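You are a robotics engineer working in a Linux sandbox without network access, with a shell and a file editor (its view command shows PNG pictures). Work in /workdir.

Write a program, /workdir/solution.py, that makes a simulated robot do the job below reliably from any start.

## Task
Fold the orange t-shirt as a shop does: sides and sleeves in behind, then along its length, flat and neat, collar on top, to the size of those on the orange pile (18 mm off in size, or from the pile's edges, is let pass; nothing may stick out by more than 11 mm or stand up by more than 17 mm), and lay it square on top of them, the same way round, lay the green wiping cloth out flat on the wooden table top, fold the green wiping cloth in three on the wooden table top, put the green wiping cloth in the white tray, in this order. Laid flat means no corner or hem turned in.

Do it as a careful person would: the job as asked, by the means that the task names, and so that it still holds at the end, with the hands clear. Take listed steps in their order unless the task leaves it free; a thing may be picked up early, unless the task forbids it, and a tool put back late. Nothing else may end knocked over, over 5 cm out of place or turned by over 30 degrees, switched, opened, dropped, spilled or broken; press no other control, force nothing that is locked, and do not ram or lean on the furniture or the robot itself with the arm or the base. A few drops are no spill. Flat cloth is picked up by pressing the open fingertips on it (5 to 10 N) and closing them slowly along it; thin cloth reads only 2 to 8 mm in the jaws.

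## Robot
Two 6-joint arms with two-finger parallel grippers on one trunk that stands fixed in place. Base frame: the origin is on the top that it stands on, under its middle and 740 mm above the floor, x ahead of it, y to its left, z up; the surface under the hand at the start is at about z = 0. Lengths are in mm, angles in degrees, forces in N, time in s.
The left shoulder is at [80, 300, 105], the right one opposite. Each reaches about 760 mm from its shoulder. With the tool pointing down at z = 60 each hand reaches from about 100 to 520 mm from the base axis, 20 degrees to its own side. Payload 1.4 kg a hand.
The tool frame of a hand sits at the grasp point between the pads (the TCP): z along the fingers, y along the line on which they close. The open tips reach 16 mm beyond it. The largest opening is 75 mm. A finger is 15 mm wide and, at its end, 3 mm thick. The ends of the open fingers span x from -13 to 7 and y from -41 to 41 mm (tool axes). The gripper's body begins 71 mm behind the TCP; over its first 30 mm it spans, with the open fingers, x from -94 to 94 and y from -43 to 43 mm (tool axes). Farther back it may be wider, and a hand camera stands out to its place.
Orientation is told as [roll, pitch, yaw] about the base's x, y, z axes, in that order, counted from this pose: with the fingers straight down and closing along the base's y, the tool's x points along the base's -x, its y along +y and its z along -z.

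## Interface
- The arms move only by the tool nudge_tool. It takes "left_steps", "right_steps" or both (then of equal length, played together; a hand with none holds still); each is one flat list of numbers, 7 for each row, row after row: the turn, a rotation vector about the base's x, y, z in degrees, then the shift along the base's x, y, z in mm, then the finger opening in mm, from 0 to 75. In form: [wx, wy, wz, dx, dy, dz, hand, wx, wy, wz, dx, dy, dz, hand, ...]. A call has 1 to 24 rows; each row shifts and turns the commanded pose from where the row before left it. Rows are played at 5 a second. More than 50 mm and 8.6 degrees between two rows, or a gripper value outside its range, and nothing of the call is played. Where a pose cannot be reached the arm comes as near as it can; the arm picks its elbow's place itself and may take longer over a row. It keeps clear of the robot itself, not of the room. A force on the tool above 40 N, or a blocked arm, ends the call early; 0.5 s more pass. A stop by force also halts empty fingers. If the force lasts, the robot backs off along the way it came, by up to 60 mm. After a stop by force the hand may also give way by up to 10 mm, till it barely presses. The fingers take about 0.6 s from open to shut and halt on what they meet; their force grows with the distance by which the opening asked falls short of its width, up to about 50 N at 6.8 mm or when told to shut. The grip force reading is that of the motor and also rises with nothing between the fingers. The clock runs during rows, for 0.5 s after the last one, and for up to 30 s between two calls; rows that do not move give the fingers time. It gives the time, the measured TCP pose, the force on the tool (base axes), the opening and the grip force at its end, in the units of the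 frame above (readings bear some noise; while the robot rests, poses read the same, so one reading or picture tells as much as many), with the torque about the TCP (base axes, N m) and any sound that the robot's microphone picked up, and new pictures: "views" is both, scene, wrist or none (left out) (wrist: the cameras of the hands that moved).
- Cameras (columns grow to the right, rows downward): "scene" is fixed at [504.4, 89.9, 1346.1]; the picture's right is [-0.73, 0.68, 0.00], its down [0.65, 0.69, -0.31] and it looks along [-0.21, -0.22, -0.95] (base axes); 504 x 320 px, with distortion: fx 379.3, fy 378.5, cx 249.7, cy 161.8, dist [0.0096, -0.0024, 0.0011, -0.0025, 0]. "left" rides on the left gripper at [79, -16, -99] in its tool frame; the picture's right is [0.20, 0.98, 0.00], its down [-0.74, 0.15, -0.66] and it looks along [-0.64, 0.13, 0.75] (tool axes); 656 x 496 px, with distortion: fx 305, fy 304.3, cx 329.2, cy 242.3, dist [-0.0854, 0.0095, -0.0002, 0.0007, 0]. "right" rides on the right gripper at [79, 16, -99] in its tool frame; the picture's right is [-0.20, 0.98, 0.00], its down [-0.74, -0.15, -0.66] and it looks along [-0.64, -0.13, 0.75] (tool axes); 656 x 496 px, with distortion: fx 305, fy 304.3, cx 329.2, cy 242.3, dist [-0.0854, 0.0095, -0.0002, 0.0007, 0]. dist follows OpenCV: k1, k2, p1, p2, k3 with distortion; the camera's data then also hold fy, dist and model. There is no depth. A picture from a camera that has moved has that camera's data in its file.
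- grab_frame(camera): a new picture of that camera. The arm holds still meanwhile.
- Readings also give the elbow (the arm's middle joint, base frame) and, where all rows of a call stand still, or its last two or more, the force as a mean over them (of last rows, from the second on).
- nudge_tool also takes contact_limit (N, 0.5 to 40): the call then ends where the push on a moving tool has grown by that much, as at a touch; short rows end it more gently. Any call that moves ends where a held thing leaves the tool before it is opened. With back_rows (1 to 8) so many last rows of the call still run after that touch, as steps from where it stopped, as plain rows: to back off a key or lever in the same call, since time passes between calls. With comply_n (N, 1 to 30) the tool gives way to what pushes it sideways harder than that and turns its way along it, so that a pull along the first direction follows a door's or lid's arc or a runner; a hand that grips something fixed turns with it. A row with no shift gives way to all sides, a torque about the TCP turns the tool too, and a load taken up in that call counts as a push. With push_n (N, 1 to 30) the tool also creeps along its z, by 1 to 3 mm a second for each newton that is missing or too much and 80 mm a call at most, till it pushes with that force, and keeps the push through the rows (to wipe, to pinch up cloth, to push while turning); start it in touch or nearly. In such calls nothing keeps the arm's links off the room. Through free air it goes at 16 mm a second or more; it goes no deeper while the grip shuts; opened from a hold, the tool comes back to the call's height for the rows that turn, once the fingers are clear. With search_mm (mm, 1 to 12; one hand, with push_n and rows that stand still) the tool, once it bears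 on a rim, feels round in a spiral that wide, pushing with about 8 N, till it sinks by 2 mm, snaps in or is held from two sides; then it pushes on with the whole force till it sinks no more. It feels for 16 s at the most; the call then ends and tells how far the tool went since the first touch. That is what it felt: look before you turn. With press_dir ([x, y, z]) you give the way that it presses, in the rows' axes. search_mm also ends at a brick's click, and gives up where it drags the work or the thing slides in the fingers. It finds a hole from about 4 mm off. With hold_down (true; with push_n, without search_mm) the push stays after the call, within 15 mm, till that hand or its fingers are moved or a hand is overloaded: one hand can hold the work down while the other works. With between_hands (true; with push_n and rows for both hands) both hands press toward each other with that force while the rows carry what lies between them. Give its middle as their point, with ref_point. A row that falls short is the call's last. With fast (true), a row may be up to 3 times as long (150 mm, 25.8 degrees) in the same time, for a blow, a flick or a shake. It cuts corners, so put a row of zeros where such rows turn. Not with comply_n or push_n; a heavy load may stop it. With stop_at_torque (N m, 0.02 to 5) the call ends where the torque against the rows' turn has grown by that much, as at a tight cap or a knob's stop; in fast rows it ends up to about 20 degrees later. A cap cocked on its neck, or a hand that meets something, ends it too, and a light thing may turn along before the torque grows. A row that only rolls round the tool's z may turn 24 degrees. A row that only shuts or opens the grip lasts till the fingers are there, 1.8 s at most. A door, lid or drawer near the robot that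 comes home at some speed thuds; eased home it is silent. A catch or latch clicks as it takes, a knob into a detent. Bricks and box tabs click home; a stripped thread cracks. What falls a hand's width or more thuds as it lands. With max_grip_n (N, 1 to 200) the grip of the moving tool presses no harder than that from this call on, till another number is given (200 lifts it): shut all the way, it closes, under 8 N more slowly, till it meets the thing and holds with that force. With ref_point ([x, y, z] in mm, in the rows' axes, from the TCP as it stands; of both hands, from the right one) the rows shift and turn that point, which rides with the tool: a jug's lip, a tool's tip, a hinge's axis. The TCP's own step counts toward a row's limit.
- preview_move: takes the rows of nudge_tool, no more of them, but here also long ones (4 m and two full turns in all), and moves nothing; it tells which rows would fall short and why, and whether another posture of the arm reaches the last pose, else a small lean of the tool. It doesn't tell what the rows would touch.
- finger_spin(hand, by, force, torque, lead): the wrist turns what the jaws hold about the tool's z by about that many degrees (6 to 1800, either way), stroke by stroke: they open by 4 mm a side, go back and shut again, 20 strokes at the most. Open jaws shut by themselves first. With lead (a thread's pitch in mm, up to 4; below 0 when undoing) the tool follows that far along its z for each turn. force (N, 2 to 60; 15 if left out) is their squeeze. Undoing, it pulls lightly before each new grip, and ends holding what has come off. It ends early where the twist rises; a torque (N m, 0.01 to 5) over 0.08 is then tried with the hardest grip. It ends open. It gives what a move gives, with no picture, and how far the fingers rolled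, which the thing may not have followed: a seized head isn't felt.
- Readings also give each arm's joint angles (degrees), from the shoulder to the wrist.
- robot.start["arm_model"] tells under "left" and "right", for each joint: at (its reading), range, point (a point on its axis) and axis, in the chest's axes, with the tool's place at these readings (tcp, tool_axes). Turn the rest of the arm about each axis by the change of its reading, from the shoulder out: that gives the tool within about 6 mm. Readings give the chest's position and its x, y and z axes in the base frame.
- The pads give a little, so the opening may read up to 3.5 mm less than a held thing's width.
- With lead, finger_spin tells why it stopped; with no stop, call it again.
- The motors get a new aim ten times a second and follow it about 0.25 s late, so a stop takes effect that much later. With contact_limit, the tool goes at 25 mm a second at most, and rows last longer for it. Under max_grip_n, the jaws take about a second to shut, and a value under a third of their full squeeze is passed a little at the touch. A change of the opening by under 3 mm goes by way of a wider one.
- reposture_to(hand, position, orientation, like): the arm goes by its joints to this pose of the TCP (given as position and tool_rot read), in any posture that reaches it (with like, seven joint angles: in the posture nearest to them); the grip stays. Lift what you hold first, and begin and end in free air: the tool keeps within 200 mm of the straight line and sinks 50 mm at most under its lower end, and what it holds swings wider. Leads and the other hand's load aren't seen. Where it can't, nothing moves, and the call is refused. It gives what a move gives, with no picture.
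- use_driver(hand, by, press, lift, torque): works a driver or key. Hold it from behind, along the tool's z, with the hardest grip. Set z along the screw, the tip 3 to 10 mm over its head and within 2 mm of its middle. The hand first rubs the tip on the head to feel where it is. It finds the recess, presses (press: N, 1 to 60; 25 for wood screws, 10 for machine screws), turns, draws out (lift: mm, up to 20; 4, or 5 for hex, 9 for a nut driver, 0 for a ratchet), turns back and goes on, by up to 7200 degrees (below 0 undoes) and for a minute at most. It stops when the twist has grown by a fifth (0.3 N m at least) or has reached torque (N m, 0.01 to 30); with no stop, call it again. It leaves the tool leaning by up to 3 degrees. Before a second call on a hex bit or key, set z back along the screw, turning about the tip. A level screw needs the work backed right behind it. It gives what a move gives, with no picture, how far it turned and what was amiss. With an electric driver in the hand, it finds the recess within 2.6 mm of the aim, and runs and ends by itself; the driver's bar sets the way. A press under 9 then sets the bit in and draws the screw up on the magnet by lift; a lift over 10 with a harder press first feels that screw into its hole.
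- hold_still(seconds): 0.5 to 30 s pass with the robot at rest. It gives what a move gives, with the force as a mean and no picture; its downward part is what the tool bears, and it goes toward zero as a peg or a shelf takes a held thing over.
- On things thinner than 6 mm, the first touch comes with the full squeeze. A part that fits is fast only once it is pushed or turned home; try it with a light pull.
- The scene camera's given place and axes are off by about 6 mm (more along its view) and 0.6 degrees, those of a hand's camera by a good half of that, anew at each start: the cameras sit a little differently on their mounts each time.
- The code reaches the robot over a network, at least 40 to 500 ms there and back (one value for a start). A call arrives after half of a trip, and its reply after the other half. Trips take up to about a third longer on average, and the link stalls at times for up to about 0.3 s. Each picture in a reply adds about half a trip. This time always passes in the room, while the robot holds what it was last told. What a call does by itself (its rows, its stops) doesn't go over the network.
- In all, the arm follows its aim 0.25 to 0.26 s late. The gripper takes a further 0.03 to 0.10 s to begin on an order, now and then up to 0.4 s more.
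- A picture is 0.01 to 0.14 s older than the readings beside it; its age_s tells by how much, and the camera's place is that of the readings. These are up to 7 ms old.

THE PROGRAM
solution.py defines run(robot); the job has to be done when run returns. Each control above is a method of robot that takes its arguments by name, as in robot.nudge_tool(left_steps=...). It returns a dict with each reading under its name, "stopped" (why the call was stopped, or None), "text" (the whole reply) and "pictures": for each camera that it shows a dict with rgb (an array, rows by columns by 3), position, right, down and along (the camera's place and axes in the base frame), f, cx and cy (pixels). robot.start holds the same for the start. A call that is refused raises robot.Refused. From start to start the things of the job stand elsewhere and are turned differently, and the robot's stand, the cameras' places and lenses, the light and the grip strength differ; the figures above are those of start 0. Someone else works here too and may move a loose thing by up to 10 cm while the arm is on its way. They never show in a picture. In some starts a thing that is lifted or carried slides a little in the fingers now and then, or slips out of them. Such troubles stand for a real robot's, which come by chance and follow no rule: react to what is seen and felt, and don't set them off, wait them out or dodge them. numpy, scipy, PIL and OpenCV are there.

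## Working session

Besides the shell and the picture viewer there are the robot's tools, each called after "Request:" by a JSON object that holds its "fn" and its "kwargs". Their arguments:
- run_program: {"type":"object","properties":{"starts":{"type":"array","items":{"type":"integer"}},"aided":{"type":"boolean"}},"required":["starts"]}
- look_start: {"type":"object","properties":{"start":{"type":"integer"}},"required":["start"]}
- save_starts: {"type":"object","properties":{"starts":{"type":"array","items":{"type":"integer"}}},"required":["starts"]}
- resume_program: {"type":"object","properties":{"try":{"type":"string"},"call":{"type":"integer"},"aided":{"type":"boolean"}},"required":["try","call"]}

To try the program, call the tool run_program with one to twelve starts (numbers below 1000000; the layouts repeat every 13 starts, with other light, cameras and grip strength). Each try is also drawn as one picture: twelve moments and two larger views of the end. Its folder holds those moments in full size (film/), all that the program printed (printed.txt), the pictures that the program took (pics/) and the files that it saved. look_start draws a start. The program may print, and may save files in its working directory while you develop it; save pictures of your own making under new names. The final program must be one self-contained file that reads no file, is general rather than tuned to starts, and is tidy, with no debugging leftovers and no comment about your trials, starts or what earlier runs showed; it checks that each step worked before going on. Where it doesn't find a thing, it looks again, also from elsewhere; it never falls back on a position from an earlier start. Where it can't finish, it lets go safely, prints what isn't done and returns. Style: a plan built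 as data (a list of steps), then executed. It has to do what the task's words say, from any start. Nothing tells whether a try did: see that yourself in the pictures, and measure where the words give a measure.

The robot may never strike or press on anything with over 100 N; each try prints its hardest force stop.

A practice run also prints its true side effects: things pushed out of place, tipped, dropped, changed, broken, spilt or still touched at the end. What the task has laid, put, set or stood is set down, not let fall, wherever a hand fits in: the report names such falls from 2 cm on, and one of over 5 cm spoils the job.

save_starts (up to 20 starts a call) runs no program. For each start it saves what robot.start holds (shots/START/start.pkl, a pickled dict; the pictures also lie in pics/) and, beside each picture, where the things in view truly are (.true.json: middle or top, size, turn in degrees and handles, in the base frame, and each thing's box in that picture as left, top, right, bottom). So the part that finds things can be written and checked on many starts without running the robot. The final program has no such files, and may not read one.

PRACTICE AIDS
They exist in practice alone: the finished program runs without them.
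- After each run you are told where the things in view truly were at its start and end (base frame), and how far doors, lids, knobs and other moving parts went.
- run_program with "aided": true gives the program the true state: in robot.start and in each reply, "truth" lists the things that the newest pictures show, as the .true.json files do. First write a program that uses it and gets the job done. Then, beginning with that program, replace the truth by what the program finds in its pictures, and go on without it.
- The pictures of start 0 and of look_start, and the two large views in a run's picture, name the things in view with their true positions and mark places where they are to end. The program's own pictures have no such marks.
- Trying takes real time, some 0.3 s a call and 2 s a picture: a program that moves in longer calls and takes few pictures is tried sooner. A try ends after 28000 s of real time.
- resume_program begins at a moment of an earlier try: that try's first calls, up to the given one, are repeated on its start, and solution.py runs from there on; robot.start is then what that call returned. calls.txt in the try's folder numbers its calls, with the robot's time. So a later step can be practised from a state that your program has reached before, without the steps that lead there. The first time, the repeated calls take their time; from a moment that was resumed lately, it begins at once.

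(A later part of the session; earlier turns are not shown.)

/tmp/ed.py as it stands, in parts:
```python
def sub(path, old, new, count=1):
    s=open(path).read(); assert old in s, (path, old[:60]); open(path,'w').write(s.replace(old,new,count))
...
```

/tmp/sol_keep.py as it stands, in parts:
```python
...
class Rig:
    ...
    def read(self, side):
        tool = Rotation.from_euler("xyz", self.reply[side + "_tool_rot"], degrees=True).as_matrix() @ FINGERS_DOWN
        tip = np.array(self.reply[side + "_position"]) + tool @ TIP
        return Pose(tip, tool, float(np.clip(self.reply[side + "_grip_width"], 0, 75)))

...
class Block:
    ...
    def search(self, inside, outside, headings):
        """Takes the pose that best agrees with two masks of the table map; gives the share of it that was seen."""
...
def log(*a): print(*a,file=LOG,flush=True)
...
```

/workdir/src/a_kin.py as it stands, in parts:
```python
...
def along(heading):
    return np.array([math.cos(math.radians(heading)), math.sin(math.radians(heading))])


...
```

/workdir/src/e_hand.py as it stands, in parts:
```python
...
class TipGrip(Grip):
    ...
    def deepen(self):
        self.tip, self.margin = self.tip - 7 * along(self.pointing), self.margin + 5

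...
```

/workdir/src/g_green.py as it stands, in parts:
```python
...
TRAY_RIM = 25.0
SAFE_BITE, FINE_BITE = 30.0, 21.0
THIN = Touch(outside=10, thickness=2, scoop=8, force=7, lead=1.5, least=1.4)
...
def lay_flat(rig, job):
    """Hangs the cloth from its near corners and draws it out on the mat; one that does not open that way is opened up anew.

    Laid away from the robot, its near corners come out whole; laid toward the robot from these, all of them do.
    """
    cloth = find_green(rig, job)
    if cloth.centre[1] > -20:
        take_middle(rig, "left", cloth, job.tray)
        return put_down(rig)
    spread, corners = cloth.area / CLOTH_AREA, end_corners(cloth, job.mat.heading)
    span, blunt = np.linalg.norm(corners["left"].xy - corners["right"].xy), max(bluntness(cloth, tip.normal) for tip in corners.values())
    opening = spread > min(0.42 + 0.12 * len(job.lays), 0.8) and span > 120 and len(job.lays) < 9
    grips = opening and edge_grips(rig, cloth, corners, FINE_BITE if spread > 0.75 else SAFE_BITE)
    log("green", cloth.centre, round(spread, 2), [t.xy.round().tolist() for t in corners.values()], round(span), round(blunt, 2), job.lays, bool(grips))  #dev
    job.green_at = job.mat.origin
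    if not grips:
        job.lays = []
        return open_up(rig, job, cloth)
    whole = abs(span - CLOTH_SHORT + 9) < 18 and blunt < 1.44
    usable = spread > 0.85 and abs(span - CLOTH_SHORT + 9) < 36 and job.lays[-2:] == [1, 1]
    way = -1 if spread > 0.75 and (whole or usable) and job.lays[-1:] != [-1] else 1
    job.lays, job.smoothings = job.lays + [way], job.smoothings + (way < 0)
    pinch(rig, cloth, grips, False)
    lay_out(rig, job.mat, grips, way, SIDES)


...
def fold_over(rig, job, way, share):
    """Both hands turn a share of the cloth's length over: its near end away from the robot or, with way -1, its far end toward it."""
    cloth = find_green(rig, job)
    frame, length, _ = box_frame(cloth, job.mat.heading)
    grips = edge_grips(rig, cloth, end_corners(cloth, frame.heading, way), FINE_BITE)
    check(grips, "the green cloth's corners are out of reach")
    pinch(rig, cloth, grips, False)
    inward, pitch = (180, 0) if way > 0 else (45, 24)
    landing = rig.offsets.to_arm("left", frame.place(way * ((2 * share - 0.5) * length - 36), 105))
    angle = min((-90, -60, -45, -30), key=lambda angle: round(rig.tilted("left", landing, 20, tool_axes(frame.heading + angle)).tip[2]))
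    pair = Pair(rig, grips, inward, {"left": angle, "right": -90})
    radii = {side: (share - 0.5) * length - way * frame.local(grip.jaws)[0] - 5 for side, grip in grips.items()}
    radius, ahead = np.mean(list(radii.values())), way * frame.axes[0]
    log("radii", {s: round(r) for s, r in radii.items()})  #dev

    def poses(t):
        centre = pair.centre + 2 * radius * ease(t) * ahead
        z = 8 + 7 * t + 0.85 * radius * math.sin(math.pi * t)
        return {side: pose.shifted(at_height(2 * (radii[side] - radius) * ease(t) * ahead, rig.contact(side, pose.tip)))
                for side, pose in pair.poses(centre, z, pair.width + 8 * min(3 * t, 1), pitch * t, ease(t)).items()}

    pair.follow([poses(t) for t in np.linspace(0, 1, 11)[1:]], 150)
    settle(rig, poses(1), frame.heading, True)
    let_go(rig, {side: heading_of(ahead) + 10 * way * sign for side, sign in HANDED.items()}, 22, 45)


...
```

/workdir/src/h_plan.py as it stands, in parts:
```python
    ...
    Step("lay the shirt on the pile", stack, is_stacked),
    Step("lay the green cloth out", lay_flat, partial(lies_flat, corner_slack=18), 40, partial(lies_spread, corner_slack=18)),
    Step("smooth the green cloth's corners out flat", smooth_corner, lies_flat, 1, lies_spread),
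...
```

```bash
cd /workdir && cat > /tmp/an/miss.py <<'E'
import sys,re,glob,collections
for run in sys.argv[1:]:
    st=collections.defaultdict(lambda:[0,0])
    for f in sorted(glob.glob(f'/workdir/runs/{run}_start*/log.txt')):
        L=open(f).read().split('ROUND',1)
        if len(L)<2: L=open(f).read().split('STEP lay the green',1)
        if len(L)<2: continue
        var='30'; step='lay'; spread=0; first=True; pend=None; nedge=0; att=0
        for l in L[1].splitlines():
            if l.startswith('VAR'): var=l.split()[1]
            elif l.startswith('STEP'): step=l.split()[1]+('2' if 'far third' in l else ''); step='unf' if 'unfold' in l else step; att=0; spread=0; first=True
            elif l.startswith('green '):
                spread=float(re.search(r'\] ([\d.]+) \[\[',l).group(1))
            elif l.startswith('way') or l.startswith('tail'): first=False
            elif ' held ' in l[:14] and first and (step in('fold','fold2','unf') or (step=='lay' and spread>0.75)):
                for side,w in re.findall(r'\|([lr]) .*? w([\d.]+)',l):
                    k=(var,step if step=='fold2' else 'x',min(att,2)); st[k][1]+=1; st[k][0]+=float(w)<1.4
                att+=1
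    print(run)
    for k in sorted(st): print('  ',k,st[k])
E
python3 /tmp/an/miss.py 036 037 038
```

```text
036
037
   ('30', 'fold2', 0) [2, 24]
   ('30', 'fold2', 1) [0, 2]
   ('30', 'x', 0) [8, 96]
   ('30', 'x', 1) [1, 8]
   ('30', 'x', 2) [0, 1]
038
   ('16.0', 'fold2', 0) [6, 10]
   ('16.0', 'fold2', 1) [1, 3]
   ('16.0', 'fold2', 2) [2, 2]
   ('16.0', 'x', 0) [25, 58]
   ('16.0', 'x', 1) [15, 25]
   ('16.0', 'x', 2) [13, 26]
   ('21.0', 'x', 0) [15, 56]
   ('21.0', 'x', 1) [2, 14]
   ('21.0', 'x', 2) [0, 1]
```

```bash
cd /workdir && for s in 78 68 81 94 60 73 56 57 54; do echo "== $s"; grep -E "^VAR|^STEP|^oblong" runs/038_start$s/log.txt | awk '/^VAR/{v=$2} /^STEP/{print "   " v, $0; n=0} /^oblong/{if(n++==0) print "        " $0}' | cut -c1-140 | grep -A1 -E "fold the|unfold" | grep -v '^--'; ls runs/038_start$s | grep top_ | sed 's/top_//;s/_s.png//' | tr '\n' ' '; echo; done
```

```text
== 78
   21.0 STEP fold the green cloth's near third in call 77 t 144.2
        oblong 0.67 30 [ 51.5 -20.6] 2 252 250 [6.  2.7 3.3 5.5 1.4]
   16.0 STEP lay unfold call 103 t 189.0
        oblong 1 30 [-22.1 -36.4] -6 334 243 [ 42.1   3.7  -3.8 -12.1   4.5]
   16.0 STEP fold the green cloth's near third in call 190 t 342.6
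        oblong 0.67 30 [ 47.8 -20.8] 1 236 249 [20.6  1.9  3.1  2.6  3.3]
   21.0 STEP lay unfold call 214 t 384.8
        oblong 1 30 [-16.3 -18.6] 2 377 248 [  6.1   1.3 -12.3  -9.2   1.7]
   21.0 STEP fold the green cloth's near third in call 238 t 428.8
        oblong 0.67 30 [ 43.  -21.9] 4 250 251 [8.8 3.6 6.9 8.6 6.5]
   16.0 STEP lay unfold call 254 t 458.2
        oblong 1 30 [-10.7 -35.2] 2 376 247 [ 5.3  0.1  4.8 -8.1  6.3]
   16.0 STEP fold the green cloth's near third in call 271 t 490.6
        oblong 0.67 30 [ 37.  -34.1] 3 252 251 [ 7.   4.2 12.5  7.3  9.1]
   16.0 STEP fold the green cloth's far third in call 310 t 557.2
        oblong 0.33 30 [-129.1   35.5] -2 123 254 [9.1 7.1 5.4 4.7 8. ]
002 010 021 035 051 077 099 103 143 166 190 210 214 238 250 254 271 306 310 329 
== 68
   16.0 STEP fold the green cloth's near third in call 90 t 166.7
        oblong 0.67 30 [37.1  0.6] 3 248 249 [9.  2.2 6.1 8.6 1.9]
   21.0 STEP lay unfold call 107 t 197.3
        oblong 1 30 [ -56.4 -102.4] -36 164 181 [156.2  66.3  14.4  14.6  49.7]
002 010 021 042 060 090 103 107 129 140 152 166 170 188 200 214 232 235 252 270 
== 81
   16.0 STEP fold the green cloth's near third in call 244 t 476.1
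        oblong 0.67 30 [ 49.8 -16.3] 8 242 252 [18.   5.3 17.6 21.4  6. ]
   16.0 STEP fold the green cloth's far third in call 260 t 510.3
002 010 028 040 052 069 123 134 155 180 206 244 256 260 
== 94
   21.0 STEP fold the green cloth's near third in call 134 t 241.5
        oblong 0.67 30 [54.  -7.2] 6 236 249 [20.6  1.9  7.   2.3  6.4]
   16.0 STEP lay unfold call 151 t 272.2
        oblong 1 30 [-17.1  -9. ] 6 380 249 [  3.4   1.5 -14.6 -13.2   1.9]
   16.0 STEP fold the green cloth's near third in call 176 t 314.8
        oblong 0.67 30 [42.7 -5.2] 7 254 250 [4.2 2.7 4.2 5.8 3.2]
   21.0 STEP lay unfold call 206 t 366.3
        oblong 1 30 [-29.6  -0.4] 8 362 248 [20.3  0.6 -8.8 -7.8  9.9]
   21.0 STEP fold the green cloth's near third in call 229 t 407.5
        oblong 0.67 30 [34.3 -5.5] 9 220 250 [37.4  3.1  8.3 11.8  5.3]
   21.0 STEP fold the green cloth's near third in call 242 t 433.9
        oblong 0.67 30 [69.5 -0.5] 8 153 251 [104.2   4.2   8.7  11.6   7.6]
002 010 021 042 060 078 101 118 134 147 151 176 202 206 229 242 255 266 285 
== 60
   16.0 STEP fold the green cloth's near third in call 180 t 292.0
        oblong 0.67 30 [ 59.2 -12.7] 7 237 251 [21.   3.6 -0.6  1.8  1.3]
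   21.0 STEP lay unfold call 204 t 328.6
        oblong 1 30 [-15.4 -14.4] 6 382 251 [  6.    4.4 -17.4 -16.7   0.4]
   21.0 STEP fold the green cloth's near third in call 228 t 366.5
        oblong 0.67 30 [-23.  -9.] 8 377 251 [122.7   3.8   6.3   2.4   1.3]
   21.0 STEP fold the green cloth's near third in call 251 t 396.9
        oblong 0.67 30 [-25.7  -8.8] 8 379 251 [123.9   3.8   5.5   2.6   1.5]
   16.0 STEP fold the green cloth's near third in call 266 t 416.6
        oblong 0.67 30 [ 29.6 -14.6] 7 239 253 [21.6  5.6  8.4  1.2  6. ]
   16.0 STEP fold the green cloth's far third in call 305 t 472.4
        oblong 0.33 30 [-76.8  39.9] 5 234 251 [107.1   3.8   7.4  11.6   5. ]
002 010 021 050 067 070 097 132 149 164 180 200 204 228 251 266 301 305 340 
== 73
   16.0 STEP fold the green cloth's near third in call 268 t 479.4
        oblong 0.67 30 [70.1 29.5] 13 239 253 [21.2  5.5  2.8  4.6  2.4]
   16.0 STEP fold the green cloth's far third in call 284 t 508.4
        oblong 0.33 30 [-126.2   36.5] 16 141 257 [13.1  9.7 10.6  1.7 14.6]
002 010 021 050 066 077 089 108 125 128 153 177 195 221 235 252 268 280 284 304 
== 56
   16.0 STEP fold the green cloth's near third in call 213 t 337.4
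        oblong 0.67 30 [ 59.6 -21.8] 11 238 251 [20.6  4.1 14.1 12.9  7.2]
   21.0 STEP lay unfold call 251 t 393.9
        oblong 1 30 [  5.5 -21.4] 6 364 249 [ 20.3   2.  -14.6 -10.6   0.5]
   21.0 STEP fold the green cloth's near third in call 268 t 421.4
        oblong 0.67 30 [ 64.2 -28.9] 7 220 249 [37.4  2.2 -1.2  1.3  1.3]
   21.0 STEP fold the green cloth's near third in call 280 t 439.2
        oblong 0.67 30 [ 97.6 -32.7] 11 159 251 [98.1  3.6  3.7  1.3  9.9]
002 010 021 040 056 075 094 098 116 128 142 160 163 180 196 213 247 251 268 280 293 304 318 
== 57
   21.0 STEP fold the green cloth's near third in call 174 t 272.9
        oblong 0.67 30 [58.5 -8. ] 14 258 256 [ 6.1  8.7 14.   9.  11.1]
   16.0 STEP lay unfold call 191 t 298.9
        oblong 1 30 [  3.4 -57.3] 2 385 254 [ 6.5  6.6 -4.6  1.8  1.8]
   16.0 STEP fold the green cloth's near third in call 329 t 492.3
        oblong 0.67 30 [ 93.4 -23.3] 20 244 255 [18.7  7.8  2.7 -0.7  5.7]
   16.0 STEP fold the green cloth's far third in call 366 t 547.3
002 010 021 040 054 071 074 103 114 128 151 174 187 191 229 260 295 329 362 366 
== 54
   21.0 STEP fold the green cloth's near third in call 213 t 330.9
        oblong 0.67 30 [32.   6.8] 12 254 252 [5.3 4.6 3.5 5.2 2.6]
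   16.0 STEP lay unfold call 237 t 370.6
        oblong 1 30 [-71.   31.6] 4 255 249 [128.3   2.3 -14.7 -10.5   1.3]
   16.0 STEP fold the green cloth's near third in call 337 t 522.6
002 010 021 040 052 064 090 111 127 145 165 188 213 233 237 242 253 265 281 297 337 
```

```bash
cd /workdir && python3 tools/tops.py 038 250 7 250,650,-400,0 78:99,210,250,306,329 68:103 81:256 94:147,202,242 60:200,301 73:280,304 56:247,280 57:187,362 54:233
```

```text
(1750, 750)
```

View /workdir/v/a.png

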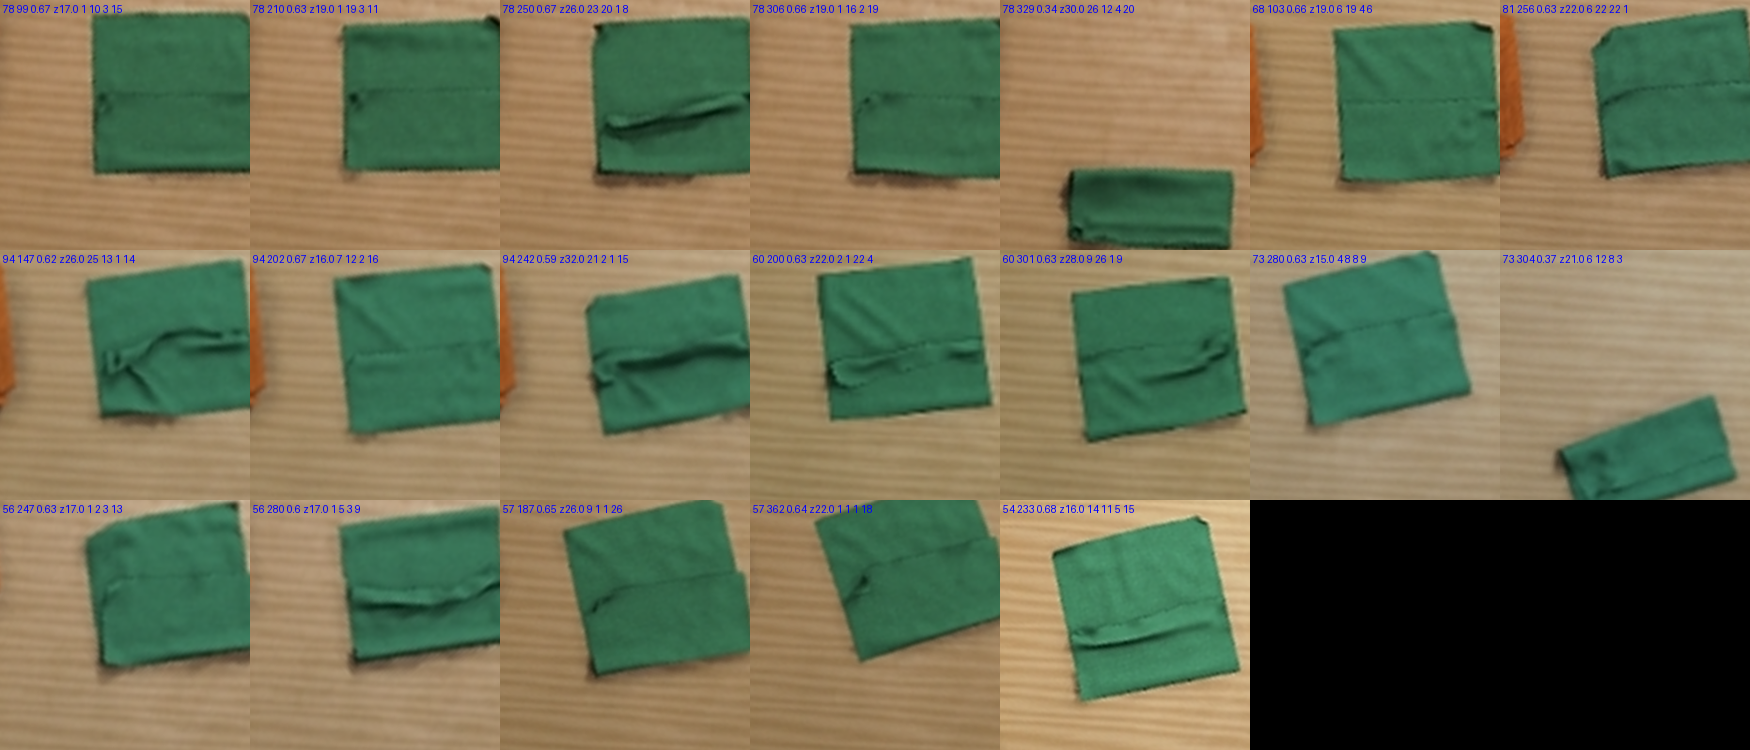

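```bash
cd /workdir && DOTS=1 python3 tools/tops.py 038 215 8 100,750,-620,30 52:10-310 65:10-270 && for s in 52 65; do grep -E "^STEP|^next|^hems|^took|^tail|^way|SETB|^lay " runs/038_start$s/log.txt | cut -c1-130; done
```

```text
(1720, 1075)
STEP lay the green cloth out call 8 t 19.4
tail [ 304. -140.] 417
lay slant -9 width 384 {'left': array([-31.,   9.]), 'right': array([-49.,   9.])}
way 1 across []
next [ 520.3 -111.5] 0.51 [ 654.2 -473.2]
took [417.0, -421.0] 0
lay slant -21 width 289 {'left': array([-22.,  21.]), 'right': array([-109.,   26.])}
way 1 across ['right']
next [ 518.9 -116.1] 0.53 [ 628.4 -405.9]
hems [([8.0, -81.0], 0), ([212.0, -169.0], 104)]
took [436.0, -374.0] 0
lay slant -21 width 258 {'left': array([-1., 21.]), 'right': array([-101.,   19.])}
way 1 across ['right']
next [ 521.4 -122.6] 0.39 [ 639.2 -436.4]
hems [([123.0, -110.0], 8), ([219.0, -144.0], 5)]
took [462.0, -276.0] 0
lay slant -19 width 150 {'left': array([20., 19.]), 'right': array([-107.,   24.])}
way 1 across ['right']
STEP lay the green cloth out call 102 t 170.5
lay slant -39 width 76 {'left': array([-82.,  -0.]), 'right': array([-60., -23.])}
way 1 across ['left', 'right']
STEP lay the green cloth out call 126 t 209.6
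tail [ 378. -192.] 376
tail [ 388. -192.] 377
lay slant -26 width 348 {'left': array([-36.,  26.]), 'right': array([-49.,  26.])}
way 1 across []
next [ 522.  -119.1] 0.54 [ 650.6 -465.2]
hems [([58.0, -150.0], 20), ([259.0, -167.0], 49)]
took [456.0, -420.0] 0
lay slant -15 width 282 {'left': array([-11.,  15.]), 'right': array([-97.,  14.])}
way 1 across ['right']
next [ 521.9 -117.4] 0.37 [ 632.  -417.6]
took [444.0, -439.0] 0
lay slant -16 width 289 {'left': array([ 4., 16.]), 'right': array([-100.,   17.])}
way 1 across ['right']
next [ 520.5 -118.3] 0.22 [ 651.2 -456.6]
SETBACK the green cloth is twisted
STEP lay the green cloth out call 208 t 342.3
tail [ 216. -388.] 181
tail [ 248. -248.] 309
tail [ 350. -198.] 365
lay slant -20 width 331 {'left': array([-30.,  20.]), 'right': array([-49.,  20.])}
way 1 across []
next [ 522.3 -115.2] 0.51 [ 656.6 -467.8]
hems [([109.0, -143.0], 11), ([245.0, -147.0], 1)]
took [428.0, -268.0] 0
lay slant -33 width 158 {'left': array([-10.,  33.]), 'right': array([-105.,   22.])}
way 1 across ['right']
STEP lay the green cloth out call 282 t 469.3
lay slant 10 width 178 {'left': array([-75.,  -8.]), 'right': array([-73., -10.])}
way -1 across ['left', 'right']
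STEP lay the green cloth out call 8 t 20.6
tail [ 396. -584.] 118
tail [ 324. -178.] 380
lay slant -17 width 328 {'left': array([-21.,  17.]), 'right': array([-49.,  17.])}
way 1 across []
next [ 520.1 -120.3] 0.26 [ 650.3 -464.7]
SETBACK the green cloth is twisted
STEP lay the green cloth out call 68 t 125.9
tail [ 312. -334.] 223
tail [ 300. -190.] 364
lay slant -10 width 324 {'left': array([-14.,  10.]), 'right': array([-49.,  10.])}
way 1 across []
next [ 521.6 -115.8] 0.22 [ 637.8 -438.9]
SETBACK the green cloth is twisted
STEP lay the green cloth out call 120 t 222.6
tail [ 294. -188.] 367
tail [ 268. -188.] 368
lay slant -3 width 310 {'left': array([-17.,   3.]), 'right': array([-49.,   3.])}
way 1 across []
next [ 525.5 -107.2] 0.36 [ 654.  -470.6]
hems [([96.0, -116.0], 0), ([277.0, -125.0], 8)]
took [500.0, -410.0] 0
lay slant -6 width 276 {'left': array([-14.,   6.]), 'right': array([-84.,   1.])}
way 1 across ['right']
SETBACK stopped in row 8 (right hand): the held thing left the tool; the commanded pose is now the measured one
STEP lay the green cloth out call 183 t 333.1
tail [ 278. -312.] 243
tail [ 290. -172.] 385
lay slant -7 width 350 {'left': array([-24.,   7.]), 'right': array([-49.,   7.])}
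way 1 across []
next [ 520.7 -114.3] 0.35 [ 654.8 -471.8]
took [421.0, -247.0] 0
lay slant -39 width 141 {'left': array([-17.,  39.]), 'right': array([-62., -21.])}
way 1 across ['right']
SETBACK stopped in row 1 (left hand): the held thing left the tool; the commanded pose is now the measured one
STEP lay the green cloth out call 244 t 448.1
tail [ 336. -214.] 346
```

View /workdir/v/a.png

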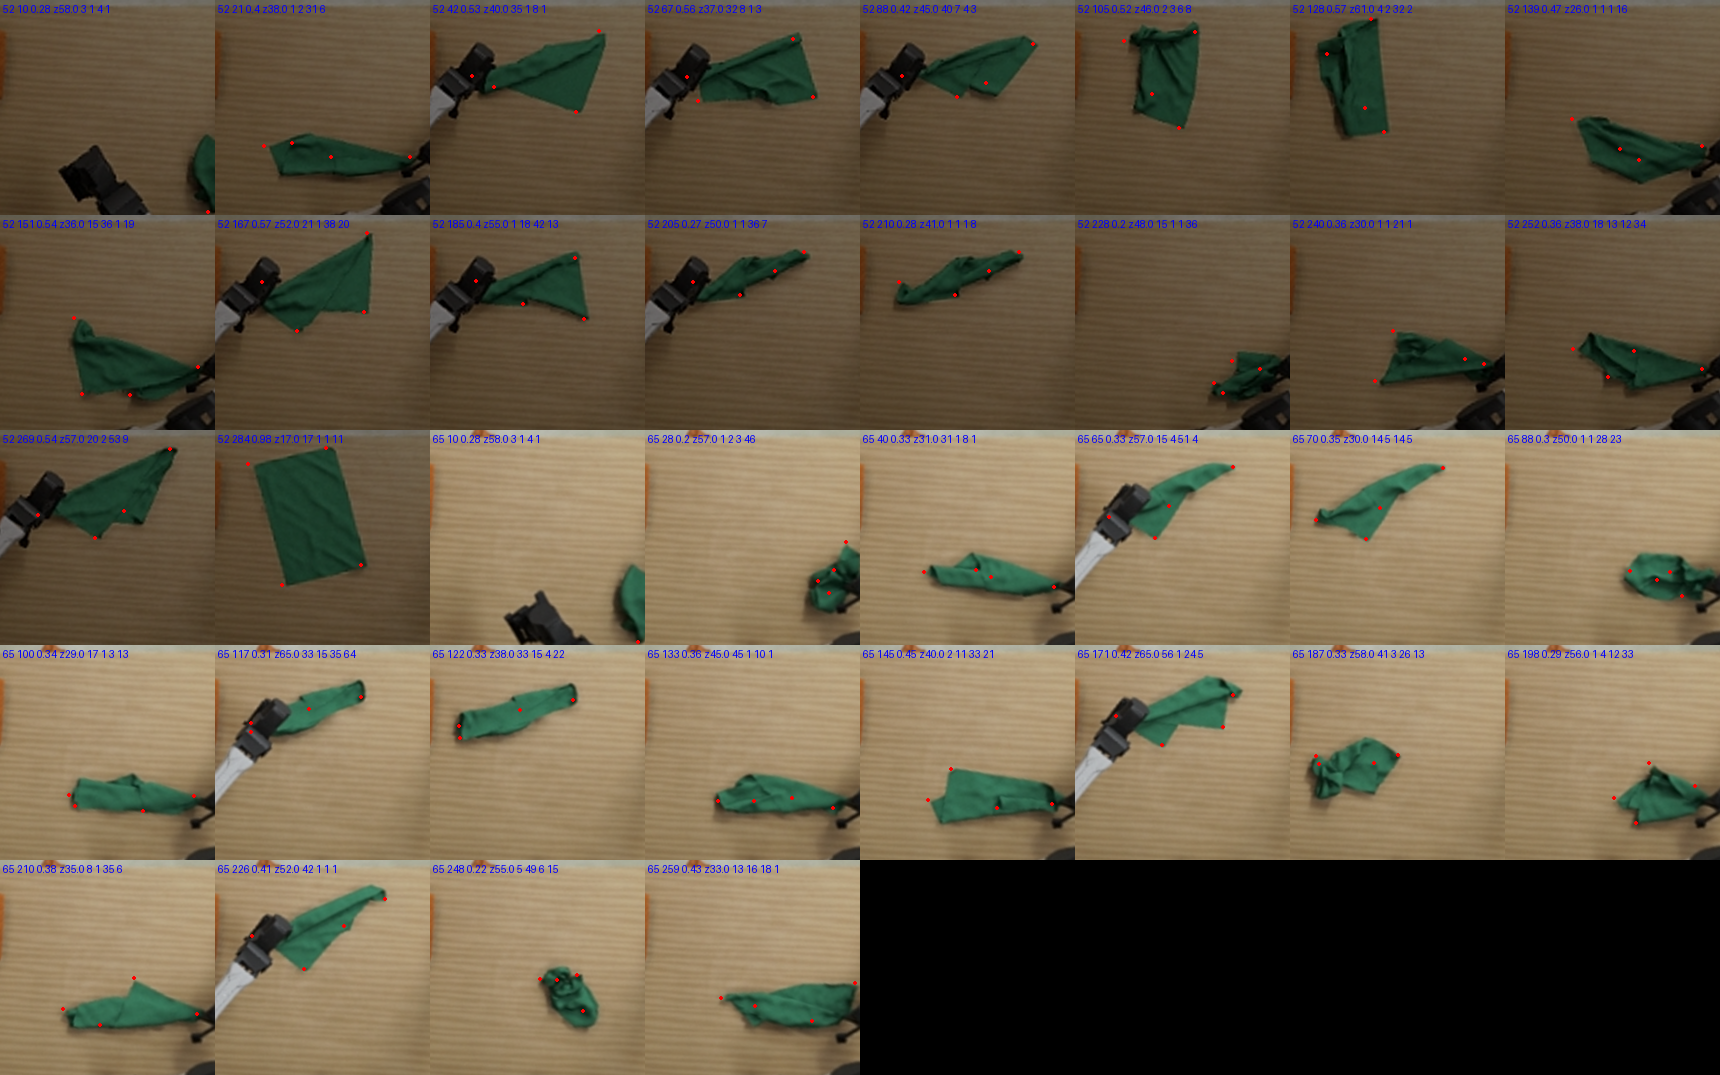

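```bash
cd /workdir && cp -r src old/src_038 && python3 - <<'E'
exec(open('/tmp/ed.py').read())
sub(g,"SAFE_BITE, FINE_BITE = 30.0, 21.0","SAFE_BITE, LAYING_BITE, FOLDING_BITE = 30.0, 21.0, 16.0")
sub(g,"FINE_BITE if spread > 0.75","LAYING_BITE if spread > 0.75")
sub(g,"frame.heading, way), FINE_BITE)","frame.heading, way), FOLDING_BITE)")
sub(e,"self.tip - 7 * along(self.pointing), self.margin + 5","self.tip - 7 * along(self.pointing), max(self.margin + 5, 26)")
sub(h,"corner_slack=18), 40,","corner_slack=18), 28,")
E
cat > tools/final.sh <<'E'
#!/bin/bash
cd /workdir/src; cat a_kin.py b_cam.py c_rig.py d_see.py e_hand.py f_shirt.py g_green.py h_plan.py | grep -v '#dev$' | sed 's/    except Setback as trouble:$/    except Setback:/' > ../solution.py
python3 -m py_compile ../solution.py && echo built; rm -rf ../__pycache__; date
E
chmod +x tools/final.sh; tools/final.sh; grep -n "as trouble\|except" solution.py; sed -n 1,500p solution.py
```

```text
built
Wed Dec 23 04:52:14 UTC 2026
2021:    except Setback:
2028:    except (Setback, rig.robot.Refused) as trouble:
import copy
import math
from functools import partial
from typing import Callable, NamedTuple

import cv2
import numpy as np
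from scipy import ndimage, optimize, spatial
from scipy.spatial.transform import Rotation

SIDES = ("left", "right")
UP = np.array([0.0, 0.0, 1.0])


# ---------------------------------------------------------------- geometry

def unit(v):
    v = np.asarray(v, float)
    return v / max(np.linalg.norm(v), 1e-9)


def heading_of(v):
    return math.degrees(math.atan2(v[1], v[0]))


def along(heading):
    return np.array([math.cos(math.radians(heading)), math.sin(math.radians(heading))])


def wrap(angle, period=360.0):
    return (angle + period / 2) % period - period / 2


def at_height(xy, z):
    return np.array([xy[0], xy[1], z], float)


def turn(axis, degrees):
    return Rotation.from_rotvec(unit(axis) * math.radians(degrees)).as_matrix()


def turn_between(a, b):
    """Rotation vector in degrees that takes the axes a to the axes b."""
    return Rotation.from_matrix(b @ a.T).as_rotvec(degrees=True)


FINGERS_DOWN = np.diag([-1.0, 1.0, -1.0])


def tool_axes(heading, lean=0.0, roll=0.0):
    """Fingers down, closing across `heading`; the tips lean toward it, and roll toward its left."""
    return turn(UP, heading) @ turn([1, 0, 0], roll) @ turn([0, 1, 0], -lean) @ FINGERS_DOWN


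# -------------------------------------------------------------- kinematics

TIP = np.array([-3.0, 0.0, 16.0])


class Arm:
    """Closed-form model of one arm. Poses are those of the point between the fingertips."""

    JOINTS = (0, 1, 3, 4, 5, 6)
    STIFFNESS = np.array([80.0, 80.0, 80.0, 10.0, 10.0, 10.0])

    def __init__(self, side, start):
        model = start["arm_model"][side]
        points = np.array(model["point"]) + np.array(start["chest position"])
        axes = np.array(model["tool_axes"]).T
        self.mirror = np.diag([1.0, -1.0 if side == "left" else 1.0, 1.0])
        self.base = np.array([points[0][0], points[0][1], points[1][2]])
        self.offset = np.linalg.norm(points[1][:2] - points[0][:2])
        self.upper = np.linalg.norm(points[3] - points[1])
        self.fore = np.linalg.norm(points[4] - points[3])
        fore = points[4] - points[3]
        self.crook = model["at"][1] + model["at"][3] - math.degrees(math.atan2(np.hypot(*fore[:2]), fore[2]))
        wrist = points[6] + axes[:, 2] * ((points[5] - points[6]) @ axes[:, 2])
        self.link = np.linalg.norm(wrist - points[4])
        tcp = np.array(model["tcp"]) + np.array(start["chest position"])
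        self.hand = axes.T @ (tcp - wrist) * [1, 0, 1] + TIP
        self.limits = np.array([model["range"][j] for j in self.JOINTS], float)

    def frames(self, q):
        """Points on the six joint axes, the axes, the tip and the tool's axes."""
        a1, a2, a3, a4, a5, a6 = np.radians(q)
        out = np.array([math.cos(a1), math.sin(a1), 0.0])
        across = np.array([-math.sin(a1), math.cos(a1), 0.0])
        ray = lambda angle: math.sin(angle) * out + math.cos(angle) * UP
        shoulder = self.offset * out
        elbow = shoulder + self.upper * ray(a2)
        knuckle = elbow + self.fore * ray(a2 + a3 - math.radians(self.crook))
        wrist = knuckle + self.link * ray(a2 + a3 + a4)
        z = math.sin(a5) * ray(a2 + a3 + a4) + math.cos(a5) * across
        hinge = ray(a2 + a3 + a4 + math.pi / 2)
        x = math.cos(a6) * hinge + math.sin(a6) * np.cross(z, hinge)
        m = self.mirror
        tool = np.column_stack([m @ x, np.cross(m @ z, m @ x), m @ z])
        points = np.array([0 * UP, shoulder, elbow, knuckle, wrist, wrist]) @ m + self.base
        axes = np.array([UP, across, across, across, hinge, z]) @ m * m[1, 1]
        return points, axes, points[4] + tool @ self.hand, tool

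    def solve(self, tip, tool):
        """Joint angles for a pose, and the margin (degrees, or mm of stretch) that the first five joints have left."""
        m = self.mirror
        wrist = m @ (tip - tool @ self.hand - self.base)
        x, z = m @ tool[:, 0], m @ tool[:, 2]
        a1 = math.atan2(wrist[1], wrist[0])
        out = np.array([math.cos(a1), math.sin(a1), 0.0])
        across = np.array([-math.sin(a1), math.cos(a1), 0.0])
        pitch = math.atan2(z @ out, z[2]) % (2 * math.pi)
        a5 = math.acos(np.clip(z @ across, -1, 1))
        hinge = math.cos(pitch) * out - math.sin(pitch) * UP
        a6 = math.atan2(x @ np.cross(z, hinge), x @ hinge)
        r = wrist @ out - self.link * math.sin(pitch) - self.offset
        h = wrist[2] - self.link * math.cos(pitch)
        span = math.hypot(r, h)
        bend = math.acos(np.clip((span ** 2 - self.upper ** 2 - self.fore ** 2) / (2 * self.upper * self.fore), -1, 1))
        a2 = math.atan2(r, h) - math.atan2(self.fore * math.sin(bend), self.upper + self.fore * math.cos(bend))
        a3 = bend + math.radians(self.crook)
        q = np.degrees([a1, a2, a3, pitch - a2 - a3, a5, a6])
        room = np.minimum(q - self.limits[:, 0], self.limits[:, 1] - q)
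        return q, min(room[:5].min(), self.upper + self.fore - span)

    def jacobian(self, q):
        points, axes, tip, _ = self.frames(q)
        return np.vstack([np.cross(axes, tip - points).T / 1000, axes.T])

    def pushing(self, tip, tool, force):
        """The pose to command so that the soft joints, held at the given pose, push with `force`."""
        q, _ = self.solve(tip, tool)
        torque = self.jacobian(q)[:3].T @ force
        return self.frames(q + np.degrees(torque / self.STIFFNESS))[2:]

    def easy_lean(self, tip, heading, roll=0.0, least=0.0, most=90.0, margin=8.0):
        """The smallest lean from `least` on at which the pose is reached with a margin, else the best one."""
        leans = np.arange(least, most + 0.1, 2.0)
        margins = np.array([self.solve(tip, tool_axes(heading, lean, roll))[1] for lean in leans])
        return leans[np.argmax(np.minimum(margins, margin))]

    def eased(self, tip, tool, margin=6.0):
        """The tool's axes, tilted away from the shoulder no more than the arm needs to get there."""
        hand, ray, best, most = unit(tool @ self.hand), unit(tip - self.base), tool, -math.inf
        for tilt in np.arange(0, math.degrees(math.acos(min(hand @ ray, 1))) + 1, 1.5):
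            tilted = turn(np.cross(hand, ray), tilt) @ tool
            if tilt and (tip - tilted @ self.hand - self.base)[:2] @ unit(ray[:2]) < 60:
                break
            room = self.solve(tip, tilted)[1]
            if room >= margin:
                return tilted
            if room > most:
                best, most = tilted, room
        return best

    def nearest(self, tip, tool, margin=2.5):
        """The pose itself if it is within reach, else one close to it that is."""
        tool = self.eased(tip, tool, margin)
        q, room = self.solve(tip, tool)
        low, high = self.limits[:, 0] + margin, self.limits[:, 1] - margin
        if room >= margin and low[5] <= q[5] <= high[5]:
            return tip, tool
        low[2] = self.crook + 11
        return self.frames(np.clip(q, low, high))[2:]

    def outward(self, point):
        return heading_of(np.asarray(point)[:2] - self.base[:2])


# ----------------------------------------------------------------- cameras

class Camera:
    """One picture with the place and lens of the camera that took it."""

    def __init__(self, picture):
        self.rgb = np.ascontiguousarray(np.asarray(picture["rgb"], np.uint8))
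        self.position = np.array(picture["position"], float)
        axes = np.column_stack([picture["right"], picture["down"], picture["along"]])
        self.axes = Rotation.from_matrix(axes).as_matrix()
        self.focal = np.array([picture["f"], picture.get("fy", picture["f"])], float)
        self.centre = np.array([picture["cx"], picture["cy"]], float)
        self.dist = np.array(picture.get("dist", np.zeros(5)), float)

    def project(self, points):
        """Pixels of base-frame points; far outside the picture for points out of view."""
        local = (np.asarray(points, float) - self.position) @ self.axes
        depth = local[..., 2]
        x, y = (local[..., k] / np.maximum(depth, 1.0) for k in (0, 1))
        r2 = x * x + y * y
        k1, k2, p1, p2, k3 = self.dist
        gain = 1 + r2 * (k1 + r2 * (k2 + r2 * k3))
        bent = np.stack([x * gain + 2 * p1 * x * y + p2 * (r2 + 2 * x * x),
                         y * gain + p1 * (r2 + 2 * y * y) + 2 * p2 * x * y], -1)
        return np.where(((depth > 1) & (r2 < 4))[..., None], bent * self.focal + self.centre, -1e4)

    def rays(self, pixels):
        lens = np.array([[self.focal[0], 0, self.centre[0]], [0, self.focal[1], self.centre[1]], [0, 0, 1]])
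        flat = cv2.undistortPoints(np.asarray(pixels, float).reshape(-1, 1, 2), lens, self.dist).reshape(-1, 2)
        return np.column_stack([flat, np.ones(len(flat))]) @ self.axes.T

    def on_level(self, pixels, z=0.0):
        rays = self.rays(pixels)
        return (self.position + rays * ((z - self.position[2]) / rays[:, 2:]))[:, :2]


class Grid:
    """A map of a level: the picture's top is far from the robot, its left is the robot's left."""

    def __init__(self, x_range, y_range, cell):
        self.top, self.left, self.cell = x_range[1], y_range[1], cell
        self.shape = (int((x_range[1] - x_range[0]) / cell), int((y_range[1] - y_range[0]) / cell))

    def to_base(self, cols_rows):
        cols_rows = np.asarray(cols_rows, float)
        return np.stack([self.top - cols_rows[..., 1] * self.cell, self.left - cols_rows[..., 0] * self.cell], -1)

    def to_cells(self, xy):
        xy = np.asarray(xy, float)
        return np.stack([self.left - xy[..., 1], self.top - xy[..., 0]], -1) / self.cell

    def points(self):
        return self.to_base(np.stack(np.meshgrid(np.arange(self.shape[1]), np.arange(self.shape[0])), -1))

    def draw(self, camera, image, z=0.0, interpolation=cv2.INTER_LINEAR):
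        """What `image` (aligned with the camera's picture) shows on the level z."""
        xy = self.points()
        pixels = camera.project(np.dstack([xy, np.full(self.shape, float(z))])).astype(np.float32)
        return cv2.remap(image, pixels[..., 0], pixels[..., 1], interpolation)


# ------------------------------------------------------------------ motion

HULL = np.array([(x, y, z) for x in (-94, -44, 6) for y in (-48, 0, 48) for z in (-71, -101)]
                + [(x, y, z) for x in (60, 96) for y in (-36, 0, 36) for z in (-82, -120)], float)
WALL_Y = 425.0


class Pose:
    def __init__(self, tip, tool, opening=None):
        self.tip, self.tool, self.opening = np.array(tip, float), np.array(tool, float), opening

    @property
    def tcp(self):
        return self.tip - self.tool @ TIP

    @property
    def hull(self):
        """Points on the gripper's body and camera."""
        return self.tcp + HULL @ self.tool.T

    def shifted(self, by, opening=None):
        return Pose(self.tip + by, self.tool, self.opening if opening is None else opening)

    def toward(self, other, share):
        spin = Rotation.from_rotvec(turn_between(self.tool, other.tool) * share, degrees=True).as_matrix()
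        return Pose(self.tip + (other.tip - self.tip) * share, spin @ self.tool,
                    self.opening + (other.opening - self.opening) * share)


class Offsets:
    """How far the scene camera's map lies from each hand's readings, learnt from the hand cameras.

    A Gaussian process: both hands share the scene camera's error, and each adds its own.
    """

    MIDDLE = np.array([400.0, -200.0])

    def __init__(self):
        self.samples = []

    def add(self, side, xy, shift):
        self.samples.append((side, np.array(xy), np.array(shift)))

    def covariance(self, side_a, a, side_b, b):
        linear = 0.018 ** 2 * ((a - self.MIDDLE) @ (b - self.MIDDLE))
        own = 5 ** 2 + linear + 3 ** 2 * math.exp(-np.sum((a - b) ** 2) / (2 * 150 ** 2))
        return 12 ** 2 + linear + (side_a == side_b) * own

    def at(self, side, xy):
        """The shift from reading to map there, and how unsure it is."""
        if not self.samples:
            return np.zeros(2), 18.0
        xy = np.array(xy[:2], float)
        known = np.array([[self.covariance(*a[:2], *b[:2]) for b in self.samples] for a in self.samples])
        link = np.array([self.covariance(side, xy, *a[:2]) for a in self.samples])
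        weights = np.linalg.solve(known + 9 * np.eye(len(link)), link)
        doubt = max(self.covariance(side, xy, side, xy) - weights @ link, 0)
        return weights @ np.array([a[2] for a in self.samples]), math.sqrt(doubt + 25)

    def to_arm(self, side, xy):
        return np.array(xy[:2]) - self.at(side, xy)[0]


PARKED = {"left": 0.0, "right": -85.0}
PARKED_AHEAD = {"left": 0.0, "right": 35.0}
PARKED_RIGHT = {"left": -70.0, "right": -85.0}
LOOKOUTS = (("left", (400, 200)), ("right", (420, -230)), ("right", (230, -540)))


class Rig:
    """Both arms: keeps the commanded poses and turns paths into rows."""

    def __init__(self, robot):
        self.robot, self.reply = robot, dict(robot.start)
        self.arms = {side: Arm(side, robot.start) for side in SIDES}
        self.aim = {side: self.read(side) for side in SIDES}
        self.adrift = set()
        self.offsets = Offsets()
        self.obstacles = {}
        self.scene = None
        self.mounts, self.touches = {side: [] for side in SIDES}, {side: [] for side in SIDES}
        self.sag = {"left": (3.0, 10.0), "right": (2.0, 2.0)}
        for side in SIDES:
            self.calibrate(side, Picture(robot.start["pictures"][side]))

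    def read(self, side):
        tool = Rotation.from_euler("xyz", self.reply[side + "_tool_rot"], degrees=True).as_matrix() @ FINGERS_DOWN
        tip = np.array(self.reply[side + "_position"]) + tool @ TIP
        return Pose(tip, tool, float(np.clip(self.reply[side + "_grip_width"], 0, 75)))

    def feasible(self, side, pose):
        """The nearest pose that the arm reaches; by the wall, the wrist leans away from it."""
        for lean in range(0, 41, 4):
            near = Pose(*self.arms[side].nearest(pose.tip, turn([1, 0, 0], lean) @ pose.tool), pose.opening)
            if near.tip[1] < 250 or max(self.skeleton(side, near)[:, 1].max() + 30, near.hull[:, 1].max()) < WALL_Y:
                break
        return near

    def rows_along(self, paths, speed, grip_speed):
        """One pose a row for each hand; the hands pass their waypoints together."""
        def between(starts, goals, shift, spin, opening):
            count = max(max(np.linalg.norm(goal.tcp - starts[side].tcp) / shift, abs(goal.opening - starts[side].opening) / opening,
                            np.linalg.norm(turn_between(starts[side].tool, goal.tool)) / spin, 1) for side, goal in goals.items())
            count = math.ceil(count - 1e-6)
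            return [{side: starts[side].toward(goal, (n + 1) / count) for side, goal in goals.items()} for n in range(count)]

        last = {side: self.aim[side] for side in paths}
        rows = [last]
        for k in range(max(map(len, paths.values()))):
            goals = {side: path[min(k, len(path) - 1)] for side, path in paths.items()}
            goals = {side: Pose(goal.tip, goal.tool, last[side].opening if goal.opening is None else goal.opening)
                     for side, goal in goals.items()}
            for row in between(last, goals, min(speed / 5, 120), np.clip(speed / 25, 8, 20), grip_speed / 5):
                reached = {side: self.feasible(side, pose) for side, pose in row.items()}
                rows += between(rows[-1], reached, 145, 25, 80)
            last = goals
        return {side: [row[side] for row in rows[1:]] for side in paths}

    def move(self, paths, speed=200.0, grip_speed=150.0, **options):
        """Plays the waypoints of one hand or both. Tells why it stopped early, else None."""
        rows, self.scene = self.rows_along(paths, speed, grip_speed), None
        count = len(next(iter(rows.values())))
        for first in range(0, count, 24):
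            steps = {}
            for side in rows:
                poses = [self.aim[side]] + rows[side][first:first + 24]
                steps[side + "_steps"] = [[*turn_between(a.tool, b.tool), *(b.tcp - a.tcp), min(max(b.opening, 0), 75)]
                                          for a, b in zip(poses, poses[1:])]
                self.aim[side] = poses[-1]
            table = np.vstack(list(steps.values()))
            extra = dict(options)
            if np.linalg.norm(table[:, :3], axis=1).max() > 8.5 or np.linalg.norm(table[:, 3:6], axis=1).max() > 49.5:
                extra["fast"] = True
            self.reply = self.robot.nudge_tool(**{k: [float(v) for row in t for v in row] for k, t in steps.items()}, **extra)
            short = [line for line in self.reply["text"].splitlines() if "out of reach" in line]
            if self.reply["stopped"] or short:
                for side in rows:
                    here = self.read(side)
                    self.aim[side] = Pose(here.tip, here.tool, self.aim[side].opening)
                self.adrift |= set(rows)
                return self.reply["stopped"] or short[0]
        return None

    def pose(self, side, xy, z, heading=None, opening=None, lean=0.0, roll=0.0):
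        """A pose with the fingers as steep as the arm allows, but leaning by at least `lean`."""
        arm, tip = self.arms[side], at_height(xy, z)
        heading = arm.outward(tip) if heading is None else heading
        return Pose(tip, tool_axes(heading, arm.easy_lean(tip, heading, roll, lean), roll), opening)

    def headroom(self, side, pose):
        """How far the gripper's body and camera are above the table and the obstacles, which are blocks with their heights."""
        hull = pose.hull
        xy, floor = hull[:, :2] + self.offsets.at(side, pose.tip)[0], np.zeros(len(hull))
        for block, top in self.obstacles.items():
            gap = (np.abs(block.frame.local(xy)) - [block.length / 2, block.width / 2]).max(axis=1)
            floor = np.maximum(floor, top - 2.5 * np.maximum(gap - 6, 0))
        return (hull[:, 2] - floor).min()

    def tilted(self, side, xy, z, tool, opening=None):
        """A pose with the given axes, tilted as far as its reach demands and raised as far as obstacles do."""
        tip = at_height(xy, z)
        for share in (0.7, 1.0):
            pose = Pose(tip, self.arms[side].eased(tip, tool), opening)
            tip = tip + share * max(18 - self.headroom(side, pose), 0) * UP
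        return Pose(tip, pose.tool, opening)

    def stretch(self, side, xy):
        return (np.linalg.norm(np.asarray(xy)[:2] - self.arms[side].base[:2]) / 600) ** 3

    def contact(self, side, xy):
        """What the tip's height reads when it touches the table; the arm sags as it stretches."""
        return self.sag[side][0] + self.sag[side][1] * self.stretch(side, xy)

    def touched(self, side):
        """Learns an arm's sag from the height that it reads while it presses on the table."""
        tip, rows = self.read(side).tip, self.touches[side]
        if not rows:
            rows += [(1.3, 0, 1.3 * self.sag[side][0]), (0, 0.35, 0.35 * self.sag[side][1])]
        expected = self.contact(side, tip)
        rows.append((1, self.stretch(side, tip), np.clip(tip[2], expected - 12, expected + 10)))
        self.sag[side] = np.linalg.lstsq(np.array(rows)[:, :2], np.array(rows)[:, 2], rcond=None)[0]

    def droop(self, pose):
        """How a leaning hand hangs in the play of its joints, unseen by the readings: a turn in the tool's axes."""
        pull = np.cross(pose.tool[:, 2], -UP)
        return pose.tool.T @ unit(pull) * 3.5 * math.tanh(np.linalg.norm(pull) / 0.25)

    def pressing(self, side, pose, newtons, sideways=(0, 0)):
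        return Pose(*self.arms[side].pushing(pose.tip, pose.tool, at_height(sideways, -newtons)), pose.opening)

    def by_joints(self, side, start, goal, count):
        """Waypoints from one pose to another, straight in the joints, which keeps them within reach."""
        arm = self.arms[side]
        q0, q1 = arm.solve(start.tip, start.tool)[0], arm.solve(goal.tip, goal.tool)[0]
        return [Pose(*arm.frames(q0 + (q1 - q0) * (k + 1) / count)[2:], goal.opening) for k in range(count)]

    def travel(self, goals, descent=0.0):
        """Free moves from poses above the work to others; they end with a slow `descent`."""
        count, highs = 1, {side: self.feasible(side, goal.shifted(descent * UP)) if descent else goal for side, goal in goals.items()}
        for side, high in highs.items():
            arm, start = self.arms[side], self.aim[side]
            swing = np.abs(arm.solve(high.tip, high.tool)[0] - arm.solve(start.tip, start.tool)[0]).max()
            count = max(count, math.ceil(np.linalg.norm(high.tip - start.tip) / 80), math.ceil(swing / 16))
        paths = {side: self.by_joints(side, self.aim[side], high, count) for side, high in highs.items()}
        if descent:
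            paths = {side: path + self.by_joints(side, path[-1], goals[side], 2) for side, path in paths.items()}
        return self.move(paths, speed=600, grip_speed=400)

    def park(self, headings=PARKED):
        """Draws the arms back from the table's middle, out of the scene camera's way."""
        goals = {side: self.pose(side, self.arms[side].base[:2] + 200 * along(heading), 200) for side, heading in headings.items()}
        goals = {side: goal for side, goal in goals.items() if np.linalg.norm(goal.tip - self.aim[side].tip) > 1}
        if goals:
            self.travel(goals)
        for side in self.adrift & set(goals):
            goal = goals[side]
            joints = np.insert(self.arms[side].solve(goal.tip, goal.tool)[0], 2, 0.0)
            angles = Rotation.from_matrix(goal.tool @ FINGERS_DOWN).as_euler("xyz", degrees=True)
            self.reply = self.robot.reposture_to(hand=side, position=goal.tcp.tolist(), orientation=angles.tolist(),
                                                 like=joints.tolist())
            self.aim[side] = Pose(goal.tip, goal.tool, self.aim[side].opening)
            self.adrift.discard(side)

    def skeleton(self, side, pose):
        """Points along an arm's middle line, and across its gripper's body and camera."""
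        arm = self.arms[side]
        joints, axes, _, _ = arm.frames(arm.solve(pose.tip, pose.tool)[0])
        motor = joints[4] - 45 * axes[4] * arm.mirror[1, 1]
        chain = [*joints[1:5], motor, joints[4], pose.tip - 70 * pose.tool[:, 2]]
        chain += [pose.tcp + pose.tool @ corner for corner in ((55, 0, -100), (-22, 0, -95))]
        return np.vstack([np.linspace(a, b, 6) for a, b in zip(chain, chain[1:])])

    def can_take(self, poses):
        """Whether both hands reach these poses, with room between the arms."""
        reached = all(np.linalg.norm(self.feasible(side, pose).tip - pose.tip) < 2 for side, pose in poses.items())
        return reached and spatial.distance.cdist(*(self.skeleton(side, pose) for side, pose in poses.items())).min() > 135

    def calibrate(self, side, picture):
        """Corrects a hand camera's place by what its pictures so far show of the open fingers."""
        hand, errors = self.read(side), self.mounts[side]
        error = picture.mount_error(hand) if hand.opening > 20 and len(errors) < 9 else None
        if error is not None:
            errors.append(error)
        if errors:
            picture.position = picture.position + hand.tool @ np.median(errors, axis=0)

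    def look(self, name):
        """A camera's picture; that of the scene is kept till an arm moves."""
        if name == "scene" and self.scene:
            return self.scene
        picture = Picture(self.robot.grab_frame(camera=name)["pictures"][name])
        if name in SIDES:
            self.calibrate(name, picture)
            picture.hide_gripper(self.read(name))
        else:
            self.scene = picture
            for side in SIDES:
                picture.hide_arm(self.skeleton(side, self.read(side)))
        return picture

    def views(self, parking):
        """Pictures of the table: from the scene camera with the arms here and there, then from the hands held high."""
        for headings in [parking] + [other for other in (PARKED, PARKED_AHEAD, PARKED_RIGHT) if other is not parking]:
            self.park(headings)
            yield self.look("scene")
        for side, xy in LOOKOUTS:
            self.park()
            self.travel({side: self.pose(side, xy, 300, lean=30)})
            yield self.look(side)


# ------------------------------------------------------------------ seeing
```

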